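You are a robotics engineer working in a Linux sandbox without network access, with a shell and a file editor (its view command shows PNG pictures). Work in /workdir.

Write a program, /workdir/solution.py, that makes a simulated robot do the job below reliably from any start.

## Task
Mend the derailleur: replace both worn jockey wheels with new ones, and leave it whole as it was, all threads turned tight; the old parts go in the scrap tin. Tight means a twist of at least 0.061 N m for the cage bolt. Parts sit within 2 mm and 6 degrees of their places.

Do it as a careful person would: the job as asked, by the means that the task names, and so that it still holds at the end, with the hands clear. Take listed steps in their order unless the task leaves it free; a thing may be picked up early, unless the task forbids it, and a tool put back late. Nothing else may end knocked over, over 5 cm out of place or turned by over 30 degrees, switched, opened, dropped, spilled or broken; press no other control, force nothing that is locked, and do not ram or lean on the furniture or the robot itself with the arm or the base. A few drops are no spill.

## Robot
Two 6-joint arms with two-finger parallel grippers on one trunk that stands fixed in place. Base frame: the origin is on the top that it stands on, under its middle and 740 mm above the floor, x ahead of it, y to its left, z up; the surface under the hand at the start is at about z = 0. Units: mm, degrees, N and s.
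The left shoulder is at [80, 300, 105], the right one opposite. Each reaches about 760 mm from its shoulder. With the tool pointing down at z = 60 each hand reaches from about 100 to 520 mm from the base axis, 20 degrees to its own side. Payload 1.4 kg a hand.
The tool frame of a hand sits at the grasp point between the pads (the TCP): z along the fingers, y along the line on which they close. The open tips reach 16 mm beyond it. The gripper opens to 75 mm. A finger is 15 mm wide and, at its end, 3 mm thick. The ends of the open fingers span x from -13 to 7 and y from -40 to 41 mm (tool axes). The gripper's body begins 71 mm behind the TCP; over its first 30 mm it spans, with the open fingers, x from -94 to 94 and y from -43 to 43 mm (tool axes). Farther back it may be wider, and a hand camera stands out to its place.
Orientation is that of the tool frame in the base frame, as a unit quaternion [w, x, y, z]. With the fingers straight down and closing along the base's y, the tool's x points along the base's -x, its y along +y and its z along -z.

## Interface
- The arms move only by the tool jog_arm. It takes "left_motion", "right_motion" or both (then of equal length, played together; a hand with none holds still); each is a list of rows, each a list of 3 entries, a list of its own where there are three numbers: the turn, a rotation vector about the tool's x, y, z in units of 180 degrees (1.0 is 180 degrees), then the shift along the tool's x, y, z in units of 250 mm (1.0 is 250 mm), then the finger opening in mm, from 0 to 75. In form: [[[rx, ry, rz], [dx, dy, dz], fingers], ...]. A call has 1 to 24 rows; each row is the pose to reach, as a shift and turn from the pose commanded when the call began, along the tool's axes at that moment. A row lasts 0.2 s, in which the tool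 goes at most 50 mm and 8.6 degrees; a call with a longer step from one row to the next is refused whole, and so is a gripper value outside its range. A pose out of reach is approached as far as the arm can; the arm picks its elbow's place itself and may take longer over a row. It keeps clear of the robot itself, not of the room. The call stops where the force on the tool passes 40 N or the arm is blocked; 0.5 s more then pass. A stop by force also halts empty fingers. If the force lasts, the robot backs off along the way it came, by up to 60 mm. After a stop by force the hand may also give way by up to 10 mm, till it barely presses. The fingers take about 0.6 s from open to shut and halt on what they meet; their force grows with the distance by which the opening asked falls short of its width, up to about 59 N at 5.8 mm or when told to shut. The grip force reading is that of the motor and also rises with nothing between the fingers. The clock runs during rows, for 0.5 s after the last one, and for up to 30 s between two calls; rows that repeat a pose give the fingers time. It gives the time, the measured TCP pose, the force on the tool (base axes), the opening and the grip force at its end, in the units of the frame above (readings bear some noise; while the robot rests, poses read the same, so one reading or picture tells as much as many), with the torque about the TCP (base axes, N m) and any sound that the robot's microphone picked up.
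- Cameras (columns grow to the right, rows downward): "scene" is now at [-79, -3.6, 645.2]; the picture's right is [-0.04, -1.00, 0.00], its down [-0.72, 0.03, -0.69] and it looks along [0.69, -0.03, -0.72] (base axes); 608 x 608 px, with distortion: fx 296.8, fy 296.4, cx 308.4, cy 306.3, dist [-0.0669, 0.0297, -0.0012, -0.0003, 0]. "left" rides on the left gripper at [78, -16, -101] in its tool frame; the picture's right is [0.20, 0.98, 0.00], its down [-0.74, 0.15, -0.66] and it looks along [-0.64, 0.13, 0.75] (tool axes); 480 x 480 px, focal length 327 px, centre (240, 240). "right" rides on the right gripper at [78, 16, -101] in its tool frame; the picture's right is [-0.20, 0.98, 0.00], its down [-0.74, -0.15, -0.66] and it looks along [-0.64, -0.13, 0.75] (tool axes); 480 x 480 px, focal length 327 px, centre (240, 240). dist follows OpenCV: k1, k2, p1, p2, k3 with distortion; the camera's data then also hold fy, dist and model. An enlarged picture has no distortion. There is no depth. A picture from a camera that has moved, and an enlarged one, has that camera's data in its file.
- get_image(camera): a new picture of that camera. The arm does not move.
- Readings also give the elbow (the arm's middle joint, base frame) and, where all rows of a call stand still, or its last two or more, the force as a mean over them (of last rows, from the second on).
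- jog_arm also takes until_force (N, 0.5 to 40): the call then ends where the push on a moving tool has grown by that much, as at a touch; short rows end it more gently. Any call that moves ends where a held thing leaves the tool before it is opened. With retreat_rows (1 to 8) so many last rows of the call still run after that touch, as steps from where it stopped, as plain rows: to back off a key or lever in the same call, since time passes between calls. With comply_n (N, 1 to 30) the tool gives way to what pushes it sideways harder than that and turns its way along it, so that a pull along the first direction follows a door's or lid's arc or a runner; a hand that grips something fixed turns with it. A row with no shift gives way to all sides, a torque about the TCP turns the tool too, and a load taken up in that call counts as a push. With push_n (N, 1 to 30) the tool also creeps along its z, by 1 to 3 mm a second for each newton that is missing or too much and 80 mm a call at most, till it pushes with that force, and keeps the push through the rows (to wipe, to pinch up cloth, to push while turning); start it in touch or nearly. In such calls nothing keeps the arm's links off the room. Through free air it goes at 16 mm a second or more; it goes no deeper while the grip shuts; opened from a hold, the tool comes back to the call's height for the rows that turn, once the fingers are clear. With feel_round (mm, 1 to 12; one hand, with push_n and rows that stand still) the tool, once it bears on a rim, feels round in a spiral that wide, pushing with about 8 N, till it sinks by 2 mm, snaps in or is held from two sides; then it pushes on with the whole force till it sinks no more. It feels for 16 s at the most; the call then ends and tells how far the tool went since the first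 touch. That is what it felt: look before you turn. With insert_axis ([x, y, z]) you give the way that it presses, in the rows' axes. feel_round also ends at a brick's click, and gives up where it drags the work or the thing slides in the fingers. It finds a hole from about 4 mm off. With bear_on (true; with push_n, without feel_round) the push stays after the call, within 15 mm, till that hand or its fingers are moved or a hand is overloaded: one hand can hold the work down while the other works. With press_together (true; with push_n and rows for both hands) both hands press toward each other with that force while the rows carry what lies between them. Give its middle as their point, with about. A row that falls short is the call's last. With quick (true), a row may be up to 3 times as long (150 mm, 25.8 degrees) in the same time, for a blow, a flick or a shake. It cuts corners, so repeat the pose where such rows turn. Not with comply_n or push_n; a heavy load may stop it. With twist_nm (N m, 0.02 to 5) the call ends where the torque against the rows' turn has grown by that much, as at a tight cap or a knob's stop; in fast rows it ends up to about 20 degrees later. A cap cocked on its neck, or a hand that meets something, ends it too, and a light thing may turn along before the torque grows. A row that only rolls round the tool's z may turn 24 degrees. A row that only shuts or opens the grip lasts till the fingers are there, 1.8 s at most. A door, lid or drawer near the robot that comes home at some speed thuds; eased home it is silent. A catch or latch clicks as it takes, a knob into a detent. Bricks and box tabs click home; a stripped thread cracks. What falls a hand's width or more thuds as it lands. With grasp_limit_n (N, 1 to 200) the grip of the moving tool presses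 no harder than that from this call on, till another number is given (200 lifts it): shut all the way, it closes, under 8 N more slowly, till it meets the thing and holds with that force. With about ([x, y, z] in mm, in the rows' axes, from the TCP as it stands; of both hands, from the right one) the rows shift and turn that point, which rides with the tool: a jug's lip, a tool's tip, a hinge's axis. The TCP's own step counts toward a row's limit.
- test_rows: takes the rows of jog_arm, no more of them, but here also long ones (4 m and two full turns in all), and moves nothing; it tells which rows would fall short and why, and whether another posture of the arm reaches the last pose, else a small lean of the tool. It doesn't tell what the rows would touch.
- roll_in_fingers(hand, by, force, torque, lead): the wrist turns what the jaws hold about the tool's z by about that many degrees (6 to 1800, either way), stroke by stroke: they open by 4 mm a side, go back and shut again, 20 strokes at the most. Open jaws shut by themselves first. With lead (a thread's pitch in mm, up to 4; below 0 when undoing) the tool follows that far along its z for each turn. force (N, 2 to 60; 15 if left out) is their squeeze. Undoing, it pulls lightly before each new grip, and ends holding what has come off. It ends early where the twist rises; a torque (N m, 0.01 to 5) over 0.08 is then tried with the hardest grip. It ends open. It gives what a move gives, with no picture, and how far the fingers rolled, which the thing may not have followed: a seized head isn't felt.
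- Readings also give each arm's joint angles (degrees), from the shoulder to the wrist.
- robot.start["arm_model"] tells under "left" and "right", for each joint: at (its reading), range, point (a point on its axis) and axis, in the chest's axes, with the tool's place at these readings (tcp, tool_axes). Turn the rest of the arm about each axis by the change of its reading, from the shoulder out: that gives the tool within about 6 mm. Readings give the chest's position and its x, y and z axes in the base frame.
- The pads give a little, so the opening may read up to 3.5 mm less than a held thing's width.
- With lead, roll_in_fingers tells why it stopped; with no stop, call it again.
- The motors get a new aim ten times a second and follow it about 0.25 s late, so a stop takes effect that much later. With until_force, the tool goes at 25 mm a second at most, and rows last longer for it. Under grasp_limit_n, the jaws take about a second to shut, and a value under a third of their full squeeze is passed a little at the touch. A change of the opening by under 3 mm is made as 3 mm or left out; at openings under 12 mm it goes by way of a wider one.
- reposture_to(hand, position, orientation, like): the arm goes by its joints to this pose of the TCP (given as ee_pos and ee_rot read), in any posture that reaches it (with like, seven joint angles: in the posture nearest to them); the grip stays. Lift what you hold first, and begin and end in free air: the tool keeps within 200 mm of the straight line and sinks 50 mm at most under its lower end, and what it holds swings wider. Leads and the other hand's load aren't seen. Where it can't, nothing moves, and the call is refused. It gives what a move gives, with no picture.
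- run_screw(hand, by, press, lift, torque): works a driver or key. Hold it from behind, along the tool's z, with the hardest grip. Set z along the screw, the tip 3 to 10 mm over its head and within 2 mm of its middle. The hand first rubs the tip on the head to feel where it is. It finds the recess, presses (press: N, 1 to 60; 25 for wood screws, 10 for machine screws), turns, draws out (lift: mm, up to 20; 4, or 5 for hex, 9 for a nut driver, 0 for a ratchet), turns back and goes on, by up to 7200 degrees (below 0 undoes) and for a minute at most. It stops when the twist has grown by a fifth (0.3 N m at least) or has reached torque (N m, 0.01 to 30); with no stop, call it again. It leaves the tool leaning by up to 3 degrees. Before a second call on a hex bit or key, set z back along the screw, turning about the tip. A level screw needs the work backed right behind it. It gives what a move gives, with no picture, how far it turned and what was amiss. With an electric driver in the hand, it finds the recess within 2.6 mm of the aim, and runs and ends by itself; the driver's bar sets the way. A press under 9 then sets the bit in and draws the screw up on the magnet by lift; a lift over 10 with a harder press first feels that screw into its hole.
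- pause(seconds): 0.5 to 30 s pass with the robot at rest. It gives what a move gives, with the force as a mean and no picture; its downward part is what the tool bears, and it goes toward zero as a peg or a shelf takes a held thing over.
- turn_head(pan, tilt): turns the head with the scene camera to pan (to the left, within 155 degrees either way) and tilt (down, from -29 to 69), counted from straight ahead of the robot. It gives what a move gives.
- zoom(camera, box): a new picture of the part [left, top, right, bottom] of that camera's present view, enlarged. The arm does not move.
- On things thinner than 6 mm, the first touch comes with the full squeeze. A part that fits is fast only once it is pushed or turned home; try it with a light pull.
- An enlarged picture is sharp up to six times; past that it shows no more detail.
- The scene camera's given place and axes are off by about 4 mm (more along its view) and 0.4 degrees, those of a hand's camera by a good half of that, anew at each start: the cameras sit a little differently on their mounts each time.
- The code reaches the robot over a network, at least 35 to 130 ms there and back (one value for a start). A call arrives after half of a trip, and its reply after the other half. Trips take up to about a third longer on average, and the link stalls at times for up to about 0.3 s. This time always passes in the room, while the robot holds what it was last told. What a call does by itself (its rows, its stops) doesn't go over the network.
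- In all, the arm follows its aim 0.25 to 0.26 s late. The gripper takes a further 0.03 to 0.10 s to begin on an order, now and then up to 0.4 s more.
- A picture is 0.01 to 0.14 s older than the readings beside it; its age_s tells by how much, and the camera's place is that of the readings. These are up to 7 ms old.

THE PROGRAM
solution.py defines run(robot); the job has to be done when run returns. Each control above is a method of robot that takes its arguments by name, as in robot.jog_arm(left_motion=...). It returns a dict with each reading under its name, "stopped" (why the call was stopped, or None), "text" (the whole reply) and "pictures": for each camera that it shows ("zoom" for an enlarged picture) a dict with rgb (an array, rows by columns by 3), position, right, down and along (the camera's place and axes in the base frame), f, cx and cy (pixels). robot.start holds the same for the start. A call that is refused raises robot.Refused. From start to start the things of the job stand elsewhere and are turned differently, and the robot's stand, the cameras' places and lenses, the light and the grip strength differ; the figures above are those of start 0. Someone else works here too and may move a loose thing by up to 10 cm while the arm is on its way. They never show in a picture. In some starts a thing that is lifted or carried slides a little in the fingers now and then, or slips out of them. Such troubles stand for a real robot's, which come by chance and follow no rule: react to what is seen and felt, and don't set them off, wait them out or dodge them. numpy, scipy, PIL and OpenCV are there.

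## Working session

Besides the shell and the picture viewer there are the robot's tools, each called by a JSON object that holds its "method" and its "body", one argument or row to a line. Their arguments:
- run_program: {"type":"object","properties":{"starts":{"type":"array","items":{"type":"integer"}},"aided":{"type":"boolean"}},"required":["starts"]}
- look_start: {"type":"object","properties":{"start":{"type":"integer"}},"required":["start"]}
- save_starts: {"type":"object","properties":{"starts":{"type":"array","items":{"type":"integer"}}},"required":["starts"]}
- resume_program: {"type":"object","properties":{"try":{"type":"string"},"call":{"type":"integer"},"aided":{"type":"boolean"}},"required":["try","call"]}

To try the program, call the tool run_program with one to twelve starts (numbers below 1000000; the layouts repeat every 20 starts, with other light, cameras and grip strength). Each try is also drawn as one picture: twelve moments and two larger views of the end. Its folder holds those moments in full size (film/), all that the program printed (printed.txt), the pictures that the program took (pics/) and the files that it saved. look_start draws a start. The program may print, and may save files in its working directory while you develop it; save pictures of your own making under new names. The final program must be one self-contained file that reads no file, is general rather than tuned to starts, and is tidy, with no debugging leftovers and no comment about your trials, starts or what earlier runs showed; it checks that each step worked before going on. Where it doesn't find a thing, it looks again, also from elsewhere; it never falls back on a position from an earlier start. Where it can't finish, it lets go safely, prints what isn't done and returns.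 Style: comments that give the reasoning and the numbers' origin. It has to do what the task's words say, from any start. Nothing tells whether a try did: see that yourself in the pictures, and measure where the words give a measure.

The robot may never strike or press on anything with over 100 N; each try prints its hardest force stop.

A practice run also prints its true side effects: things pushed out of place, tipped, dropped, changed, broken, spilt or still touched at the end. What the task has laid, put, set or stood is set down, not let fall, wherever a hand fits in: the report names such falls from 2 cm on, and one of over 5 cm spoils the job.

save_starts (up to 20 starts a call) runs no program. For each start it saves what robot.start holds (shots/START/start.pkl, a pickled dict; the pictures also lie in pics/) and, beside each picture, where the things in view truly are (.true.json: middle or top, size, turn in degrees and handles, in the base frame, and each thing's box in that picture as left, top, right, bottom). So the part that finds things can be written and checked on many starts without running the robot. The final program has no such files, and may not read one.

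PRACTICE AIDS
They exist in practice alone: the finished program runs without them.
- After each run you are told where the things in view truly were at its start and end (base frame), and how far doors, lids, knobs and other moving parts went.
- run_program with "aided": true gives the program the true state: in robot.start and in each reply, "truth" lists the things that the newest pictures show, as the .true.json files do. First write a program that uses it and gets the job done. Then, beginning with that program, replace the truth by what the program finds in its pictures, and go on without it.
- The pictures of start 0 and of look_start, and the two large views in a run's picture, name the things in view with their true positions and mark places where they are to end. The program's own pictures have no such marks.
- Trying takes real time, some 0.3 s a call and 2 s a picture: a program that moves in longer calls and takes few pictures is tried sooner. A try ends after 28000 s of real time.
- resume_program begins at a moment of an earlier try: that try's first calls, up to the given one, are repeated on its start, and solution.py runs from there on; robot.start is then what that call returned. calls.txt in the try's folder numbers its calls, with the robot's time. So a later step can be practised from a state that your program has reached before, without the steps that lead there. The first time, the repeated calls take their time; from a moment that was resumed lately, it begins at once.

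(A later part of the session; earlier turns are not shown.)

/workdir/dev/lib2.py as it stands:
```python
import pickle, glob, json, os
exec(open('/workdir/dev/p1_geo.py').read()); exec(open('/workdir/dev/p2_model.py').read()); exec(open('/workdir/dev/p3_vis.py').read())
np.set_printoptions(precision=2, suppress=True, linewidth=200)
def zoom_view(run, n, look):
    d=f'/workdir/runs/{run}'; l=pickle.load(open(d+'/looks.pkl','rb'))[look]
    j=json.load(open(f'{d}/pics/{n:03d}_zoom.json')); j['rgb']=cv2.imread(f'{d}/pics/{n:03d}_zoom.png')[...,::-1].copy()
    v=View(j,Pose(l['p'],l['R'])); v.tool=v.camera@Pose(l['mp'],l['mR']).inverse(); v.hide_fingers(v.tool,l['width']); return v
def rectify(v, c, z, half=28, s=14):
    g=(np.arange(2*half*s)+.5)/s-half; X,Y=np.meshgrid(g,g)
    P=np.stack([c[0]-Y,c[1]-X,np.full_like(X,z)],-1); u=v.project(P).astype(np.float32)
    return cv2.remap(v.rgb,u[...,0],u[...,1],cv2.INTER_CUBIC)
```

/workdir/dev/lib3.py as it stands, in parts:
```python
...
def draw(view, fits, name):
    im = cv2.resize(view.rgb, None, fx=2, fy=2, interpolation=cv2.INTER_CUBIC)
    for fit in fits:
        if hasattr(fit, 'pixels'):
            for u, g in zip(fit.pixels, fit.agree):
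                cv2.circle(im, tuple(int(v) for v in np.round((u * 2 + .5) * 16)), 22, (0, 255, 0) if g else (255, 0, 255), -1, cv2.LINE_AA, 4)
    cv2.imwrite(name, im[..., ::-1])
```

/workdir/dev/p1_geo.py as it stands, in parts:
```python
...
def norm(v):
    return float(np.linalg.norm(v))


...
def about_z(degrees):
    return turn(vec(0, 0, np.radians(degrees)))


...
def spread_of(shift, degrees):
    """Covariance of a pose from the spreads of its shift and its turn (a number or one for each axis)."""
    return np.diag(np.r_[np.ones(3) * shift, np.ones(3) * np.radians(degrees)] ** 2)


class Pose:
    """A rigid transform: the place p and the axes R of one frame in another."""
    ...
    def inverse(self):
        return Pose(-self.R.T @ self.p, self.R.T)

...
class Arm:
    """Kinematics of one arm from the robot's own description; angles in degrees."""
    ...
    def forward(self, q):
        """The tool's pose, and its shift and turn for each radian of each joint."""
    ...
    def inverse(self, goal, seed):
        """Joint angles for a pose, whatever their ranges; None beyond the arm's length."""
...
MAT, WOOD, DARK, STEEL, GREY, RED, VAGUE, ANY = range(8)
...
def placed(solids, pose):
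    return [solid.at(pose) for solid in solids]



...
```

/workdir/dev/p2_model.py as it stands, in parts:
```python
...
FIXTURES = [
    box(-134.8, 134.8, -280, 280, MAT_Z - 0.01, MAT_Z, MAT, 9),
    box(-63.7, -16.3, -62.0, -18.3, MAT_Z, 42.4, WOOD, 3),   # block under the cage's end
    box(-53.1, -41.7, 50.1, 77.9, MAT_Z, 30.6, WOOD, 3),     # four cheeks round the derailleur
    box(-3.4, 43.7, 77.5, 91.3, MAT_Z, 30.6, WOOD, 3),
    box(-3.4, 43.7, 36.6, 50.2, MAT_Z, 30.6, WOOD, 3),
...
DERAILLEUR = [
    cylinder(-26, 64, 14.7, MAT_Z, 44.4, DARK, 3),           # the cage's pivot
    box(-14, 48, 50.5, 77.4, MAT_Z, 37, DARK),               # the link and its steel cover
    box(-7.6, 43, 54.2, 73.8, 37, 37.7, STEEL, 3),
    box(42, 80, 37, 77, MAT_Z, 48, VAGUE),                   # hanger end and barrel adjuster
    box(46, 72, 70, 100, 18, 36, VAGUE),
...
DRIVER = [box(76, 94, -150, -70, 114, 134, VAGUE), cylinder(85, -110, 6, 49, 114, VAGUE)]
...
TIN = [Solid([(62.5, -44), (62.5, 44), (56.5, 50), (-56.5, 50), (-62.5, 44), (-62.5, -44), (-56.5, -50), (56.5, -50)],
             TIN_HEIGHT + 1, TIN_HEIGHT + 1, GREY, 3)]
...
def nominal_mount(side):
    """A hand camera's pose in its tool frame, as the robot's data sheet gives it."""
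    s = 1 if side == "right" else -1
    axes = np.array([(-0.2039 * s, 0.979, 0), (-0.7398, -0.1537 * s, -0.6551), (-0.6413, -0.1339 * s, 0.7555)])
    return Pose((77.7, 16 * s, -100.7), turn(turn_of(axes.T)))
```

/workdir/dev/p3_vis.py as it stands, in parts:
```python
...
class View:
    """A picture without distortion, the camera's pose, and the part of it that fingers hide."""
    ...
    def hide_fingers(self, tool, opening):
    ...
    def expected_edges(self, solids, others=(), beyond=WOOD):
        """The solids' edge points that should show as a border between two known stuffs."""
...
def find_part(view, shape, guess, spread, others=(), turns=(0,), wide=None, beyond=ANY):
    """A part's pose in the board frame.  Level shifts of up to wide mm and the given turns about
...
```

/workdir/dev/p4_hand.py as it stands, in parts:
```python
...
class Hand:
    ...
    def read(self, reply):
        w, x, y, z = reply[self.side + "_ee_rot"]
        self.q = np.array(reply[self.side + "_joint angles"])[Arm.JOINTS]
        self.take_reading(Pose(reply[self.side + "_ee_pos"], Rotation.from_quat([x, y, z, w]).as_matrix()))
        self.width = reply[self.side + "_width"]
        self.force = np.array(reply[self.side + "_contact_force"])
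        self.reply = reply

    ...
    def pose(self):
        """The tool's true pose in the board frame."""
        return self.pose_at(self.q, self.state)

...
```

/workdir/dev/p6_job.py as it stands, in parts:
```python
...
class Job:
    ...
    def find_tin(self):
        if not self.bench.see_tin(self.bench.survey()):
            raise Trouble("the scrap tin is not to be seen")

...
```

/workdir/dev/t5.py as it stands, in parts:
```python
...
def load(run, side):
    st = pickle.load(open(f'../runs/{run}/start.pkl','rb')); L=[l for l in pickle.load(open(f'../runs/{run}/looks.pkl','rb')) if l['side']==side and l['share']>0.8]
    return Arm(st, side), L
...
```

View /workdir/pics/m.png

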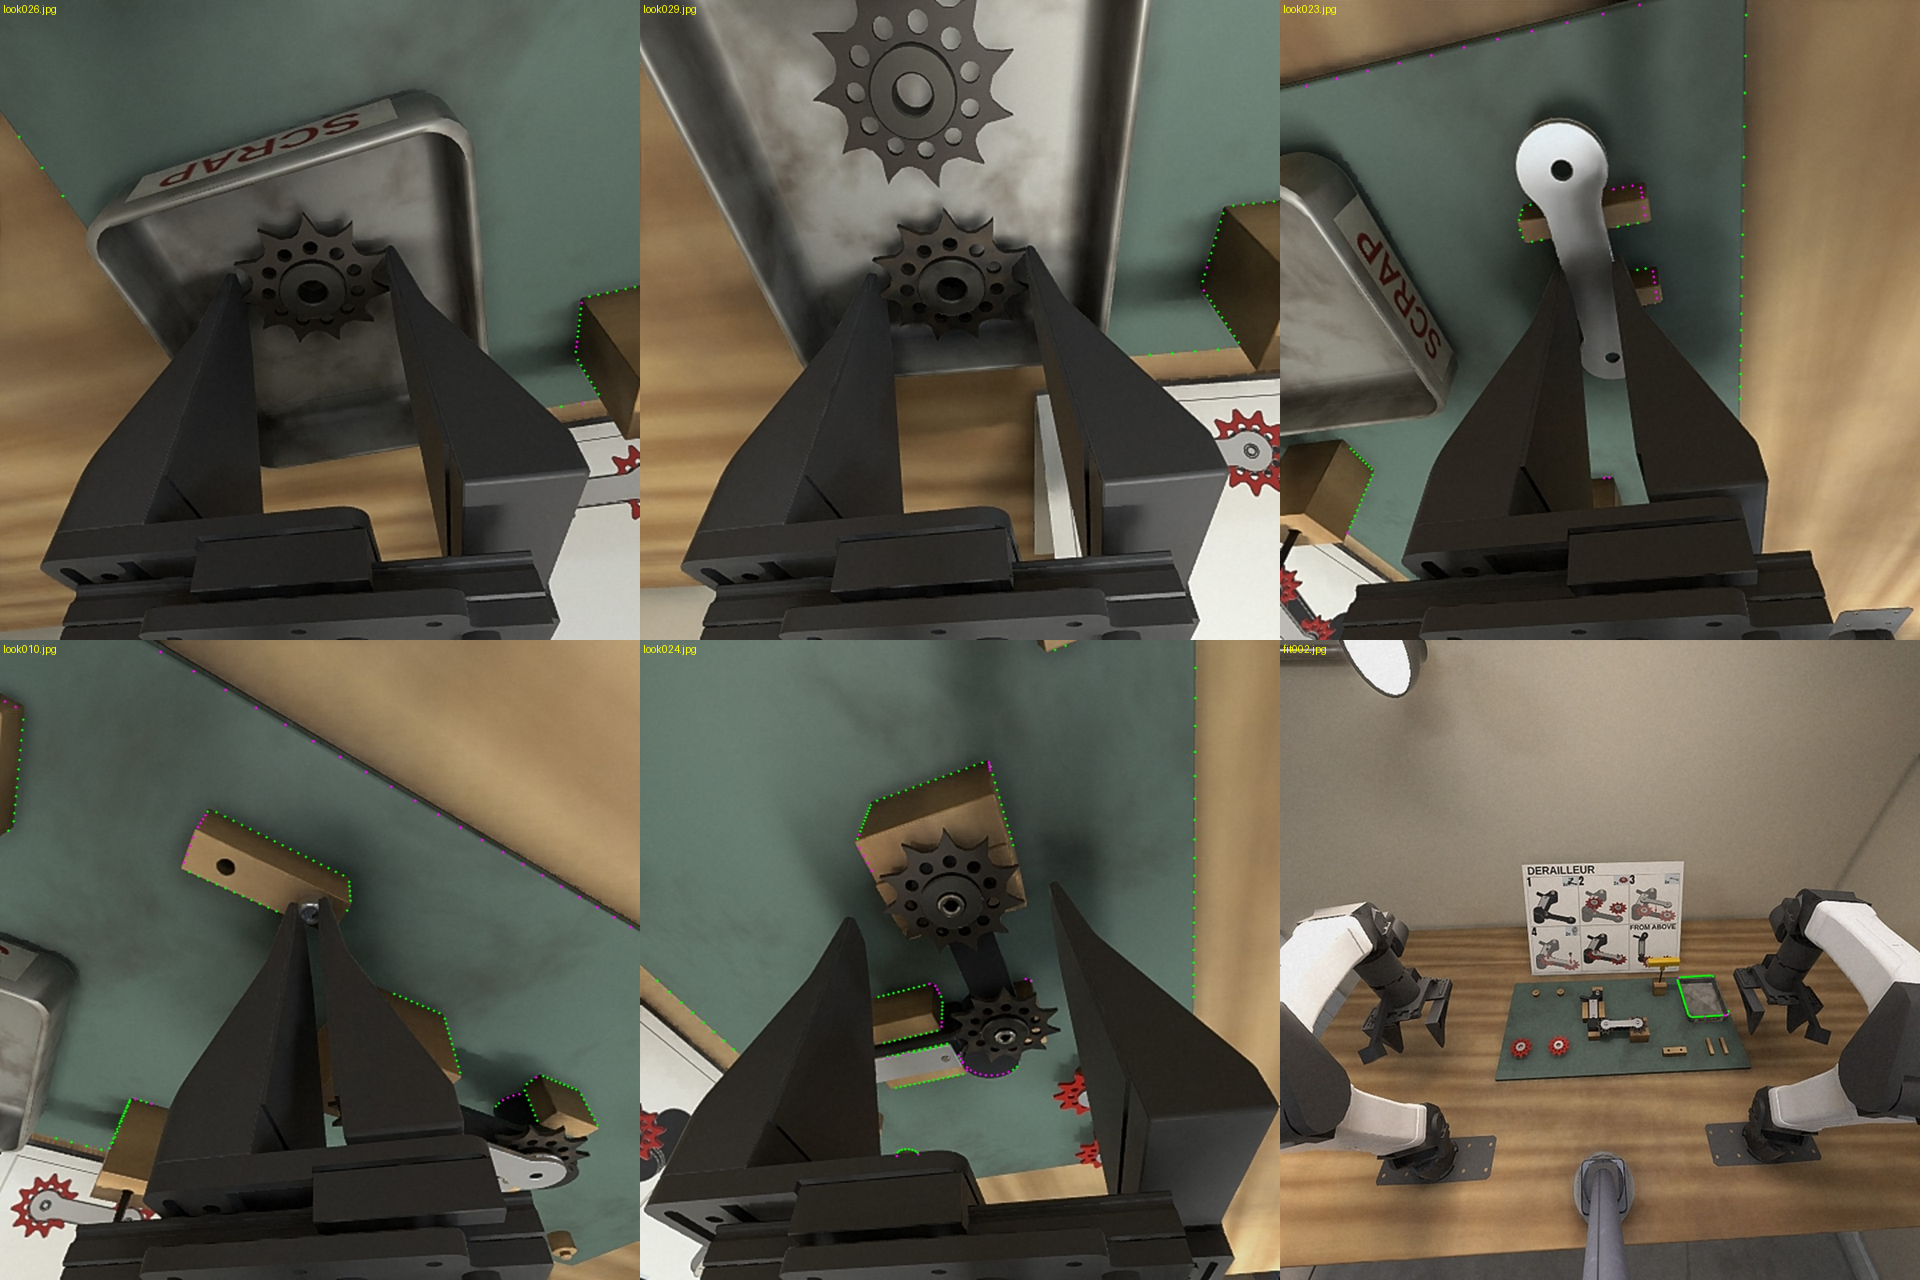

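```bash
cd /workdir/dev; cat >> lib3.py <<'EOF'
def look_views(run):
    d=f'/workdir/runs/{run}'; L=pickle.load(open(d+'/looks.pkl','rb'))
    fs=sorted(f for f in glob.glob(d+'/pics/*.png') if f.endswith(('_left.png','_right.png')) and not os.path.basename(f).startswith('000'))
    out=[]; k=0
    for l in L:
        best=min(fs,key=lambda f:0) if False else None
        out.append(l)
    return L,fs
EOF
cat > t22.py <<'EOF'
exec(open('/workdir/dev/lib3.py').read())
L,fs=look_views('023_start0'); print(len(L),len(fs)); print(open(fs[0][:-4]+'.json').read()); print([l['t'] for l in L[:8]], [os.path.basename(f) for f in fs[:8]])
EOF
python3 t22.py; sed -n 1,30p /workdir/runs/023_start0/calls.txt | tr '\n' ';'
```

```text
51 59
{"position": [195.4, 65.4, 218.2], "right": [0.7038, 0.7103, -0.0047], "down": [0.5389, -0.5296, 0.6552], "along": [0.4628, -0.4636, -0.7555], "f": 327.4, "cx": 240.0, "cy": 240.0, "age_s": 0.048}
[13.4, 17.8, 28.0, 32.2, 44.3, 55.5, 159.4, 171.9] ['008_left.png', '010_left.png', '015_right.png', '018_right.png', '026_right.png', '033_right.png', '086_right.png', '095_right.png']
1 0.4 s zoom;2 4.5 s jog_arm;3 7.9 s jog_arm;4 8.0 s zoom;5 13.4 s jog_arm;6 13.5 s get_image;7 17.8 s jog_arm;8 17.9 s get_image;9 23.5 s jog_arm;10 24.4 s jog_arm;11 28.0 s jog_arm;12 28.1 s get_image;13 32.2 s jog_arm;14 32.3 s get_image;15 38.4 s jog_arm;16 39.6 s jog_arm;17 41.5 s jog_arm;18 42.4 s jog_arm;19 44.3 s jog_arm;20 44.3 s get_image;21 46.3 s jog_arm;22 47.7 s jog_arm;23 49.1 s jog_arm;24 54.5 s jog_arm;25 55.5 s jog_arm;26 55.6 s get_image;27 57.3 s jog_arm;28 62.9 s jog_arm;29 64.5 s jog_arm;30 66.1 s jog_arm;
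```

```bash
cd /workdir/dev; python3 - <<'EOF'
s=open('lib3.py').read()
s=s[:s.index('def look_views')]+'''def look_views(run):
    d=f'/workdir/runs/{run}'; L=pickle.load(open(d+'/looks.pkl','rb')); st=pickle.load(open('/workdir/shots/0/start.pkl','rb'))
    fs=sorted(f for f in glob.glob(d+'/pics/*.png') if f.endswith(('_left.png','_right.png')))
    J=[json.load(open(f[:-4]+'.json')) for f in fs]; out=[]
    for l in L:
        if 'rgb' in l: rgb=cv2.imdecode(l['rgb'],-1)
        else:
            c=(Arm(st,l['side']).forward(l['q'])[0]@nominal_mount(l['side'])).p
            k=int(np.argmin([norm(c-j['position']) for j in J])); rgb=cv2.imread(fs[k])[...,::-1].copy()
        v=View(dict(rgb=rgb,f=l['f'],cx=l['centre'][0]+.5,cy=l['centre'][1]+.5),Pose(l['p'],l['R']))
        v.tool=v.camera@Pose(l['mp'],l['mR']).inverse(); v.hide_fingers(v.tool,l['width']); v.l=l; out.append(v)
    return out
'''
open('lib3.py','w').write(s)
EOF
cat > t22.py <<'EOF'
exec(open('/workdir/dev/lib3.py').read())
V=look_views('023_start0'); k=0
for n,v in enumerate(V):
    g=Pose((49.3,-212.4,9),about_z(1.4)); others=FIXTURES+DERAILLEUR+DRIVER
    pts=v.expected_edges(placed(TIN,g),others,WOOD)[0]
    if len(pts)<10: continue
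    fit=find_part(v,TIN,g,spread_of((8,8,.3),(.1,.1,6)),others,(-3,0,3),10,WOOD)
    f2=find_tin(v,FIXTURES[1:]+DERAILLEUR+DRIVER)
    print(n,len(pts),fit.agreeing,round(fit.share,2),fit.pose.p,round(fit.pose.yaw,1),'| global',f2.agreeing,round(f2.share,2),f2.pose.p,round(f2.pose.yaw,1),round(v.mat_ratio,2))
    draw(v,[fit],f'/workdir/pics/t{n}.jpg')
EOF
python3 t22.py
```

```text
1 30 30 0.97 [  42.47 -211.      9.  ] 1.3 | global 35 0.73 [  29.45 -186.14    8.99] -88.9 0.89
2 56 48 0.89 [  44.08 -215.58    8.96] -0.1 | global 48 0.89 [  44.04 -215.58    8.98] -0.1 0.85
6 10 13 0.38 [  37.82 -205.19    8.97] 6.7 | global 28 0.49 [163.36  69.01   8.98] -90.3 0.85
9 57 43 0.77 [  43.56 -215.09    8.96] 0.0 | global 16 0.29 [  24.62 -214.08    9.  ] 2.7 0.84
10 46 26 0.55 [  43.49 -210.89    8.99] -0.4 | global 19 0.41 [  22.62 -214.42    9.03] 3.0 0.84
14 84 77 0.92 [  43.53 -214.34    8.82] 0.3 | global 77 0.92 [  43.52 -214.34    8.83] 0.3 0.85
15 83 74 0.9 [  43.7  -214.19    8.79] 0.4 | global 74 0.9 [  43.68 -214.2     8.8 ] 0.5 0.85
16 82 61 0.75 [  43.68 -214.15    8.88] 0.4 | global 55 0.68 [  43.66 -214.31    8.89] 0.6 0.85
17 74 68 0.83 [  43.91 -213.84    8.8 ] 0.3 | global 68 0.83 [  43.89 -213.76    8.82] 0.4 0.84
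18 81 37 0.46 [  43.75 -213.93    8.95] 0.3 | global 41 0.51 [  43.73 -214.2     8.96] 0.7 0.85
19 72 71 0.88 [  43.77 -214.22    8.81] 0.9 | global 73 0.9 [  43.74 -214.21    8.83] 0.9 0.85
20 49 35 0.61 [  43.84 -214.3     8.97] 0.9 | global 14 0.28 [  31.23 -200.08    8.97] 26.0 0.85
23 44 51 0.96 [  44.57 -218.02    8.98] 0.0 | global 45 0.8 [  29.5  -218.09    9.  ] 0.0 0.85
26 87 48 0.55 [  45.5  -216.12    8.63] -0.3 | global 48 0.55 [  45.5  -216.11    8.64] -0.3 0.84
29 61 70 0.99 [  44.57 -216.1     8.41] -0.0 | global 71 1.0 [  44.55 -216.1     8.43] -0.0 0.84
39 22 23 0.79 [  37.98 -211.01    8.99] 0.4 | global 39 0.83 [  37.86 -179.73    8.99] 1.3 0.89
46 53 51 0.94 [  44.85 -217.62    8.98] 0.3 | global 46 0.87 [  31.15 -217.68    8.98] 0.1 0.85
47 54 52 0.96 [  44.76 -217.65    8.98] 0.4 | global 44 0.85 [  29.3  -217.77    8.98] 0.2 0.85
```

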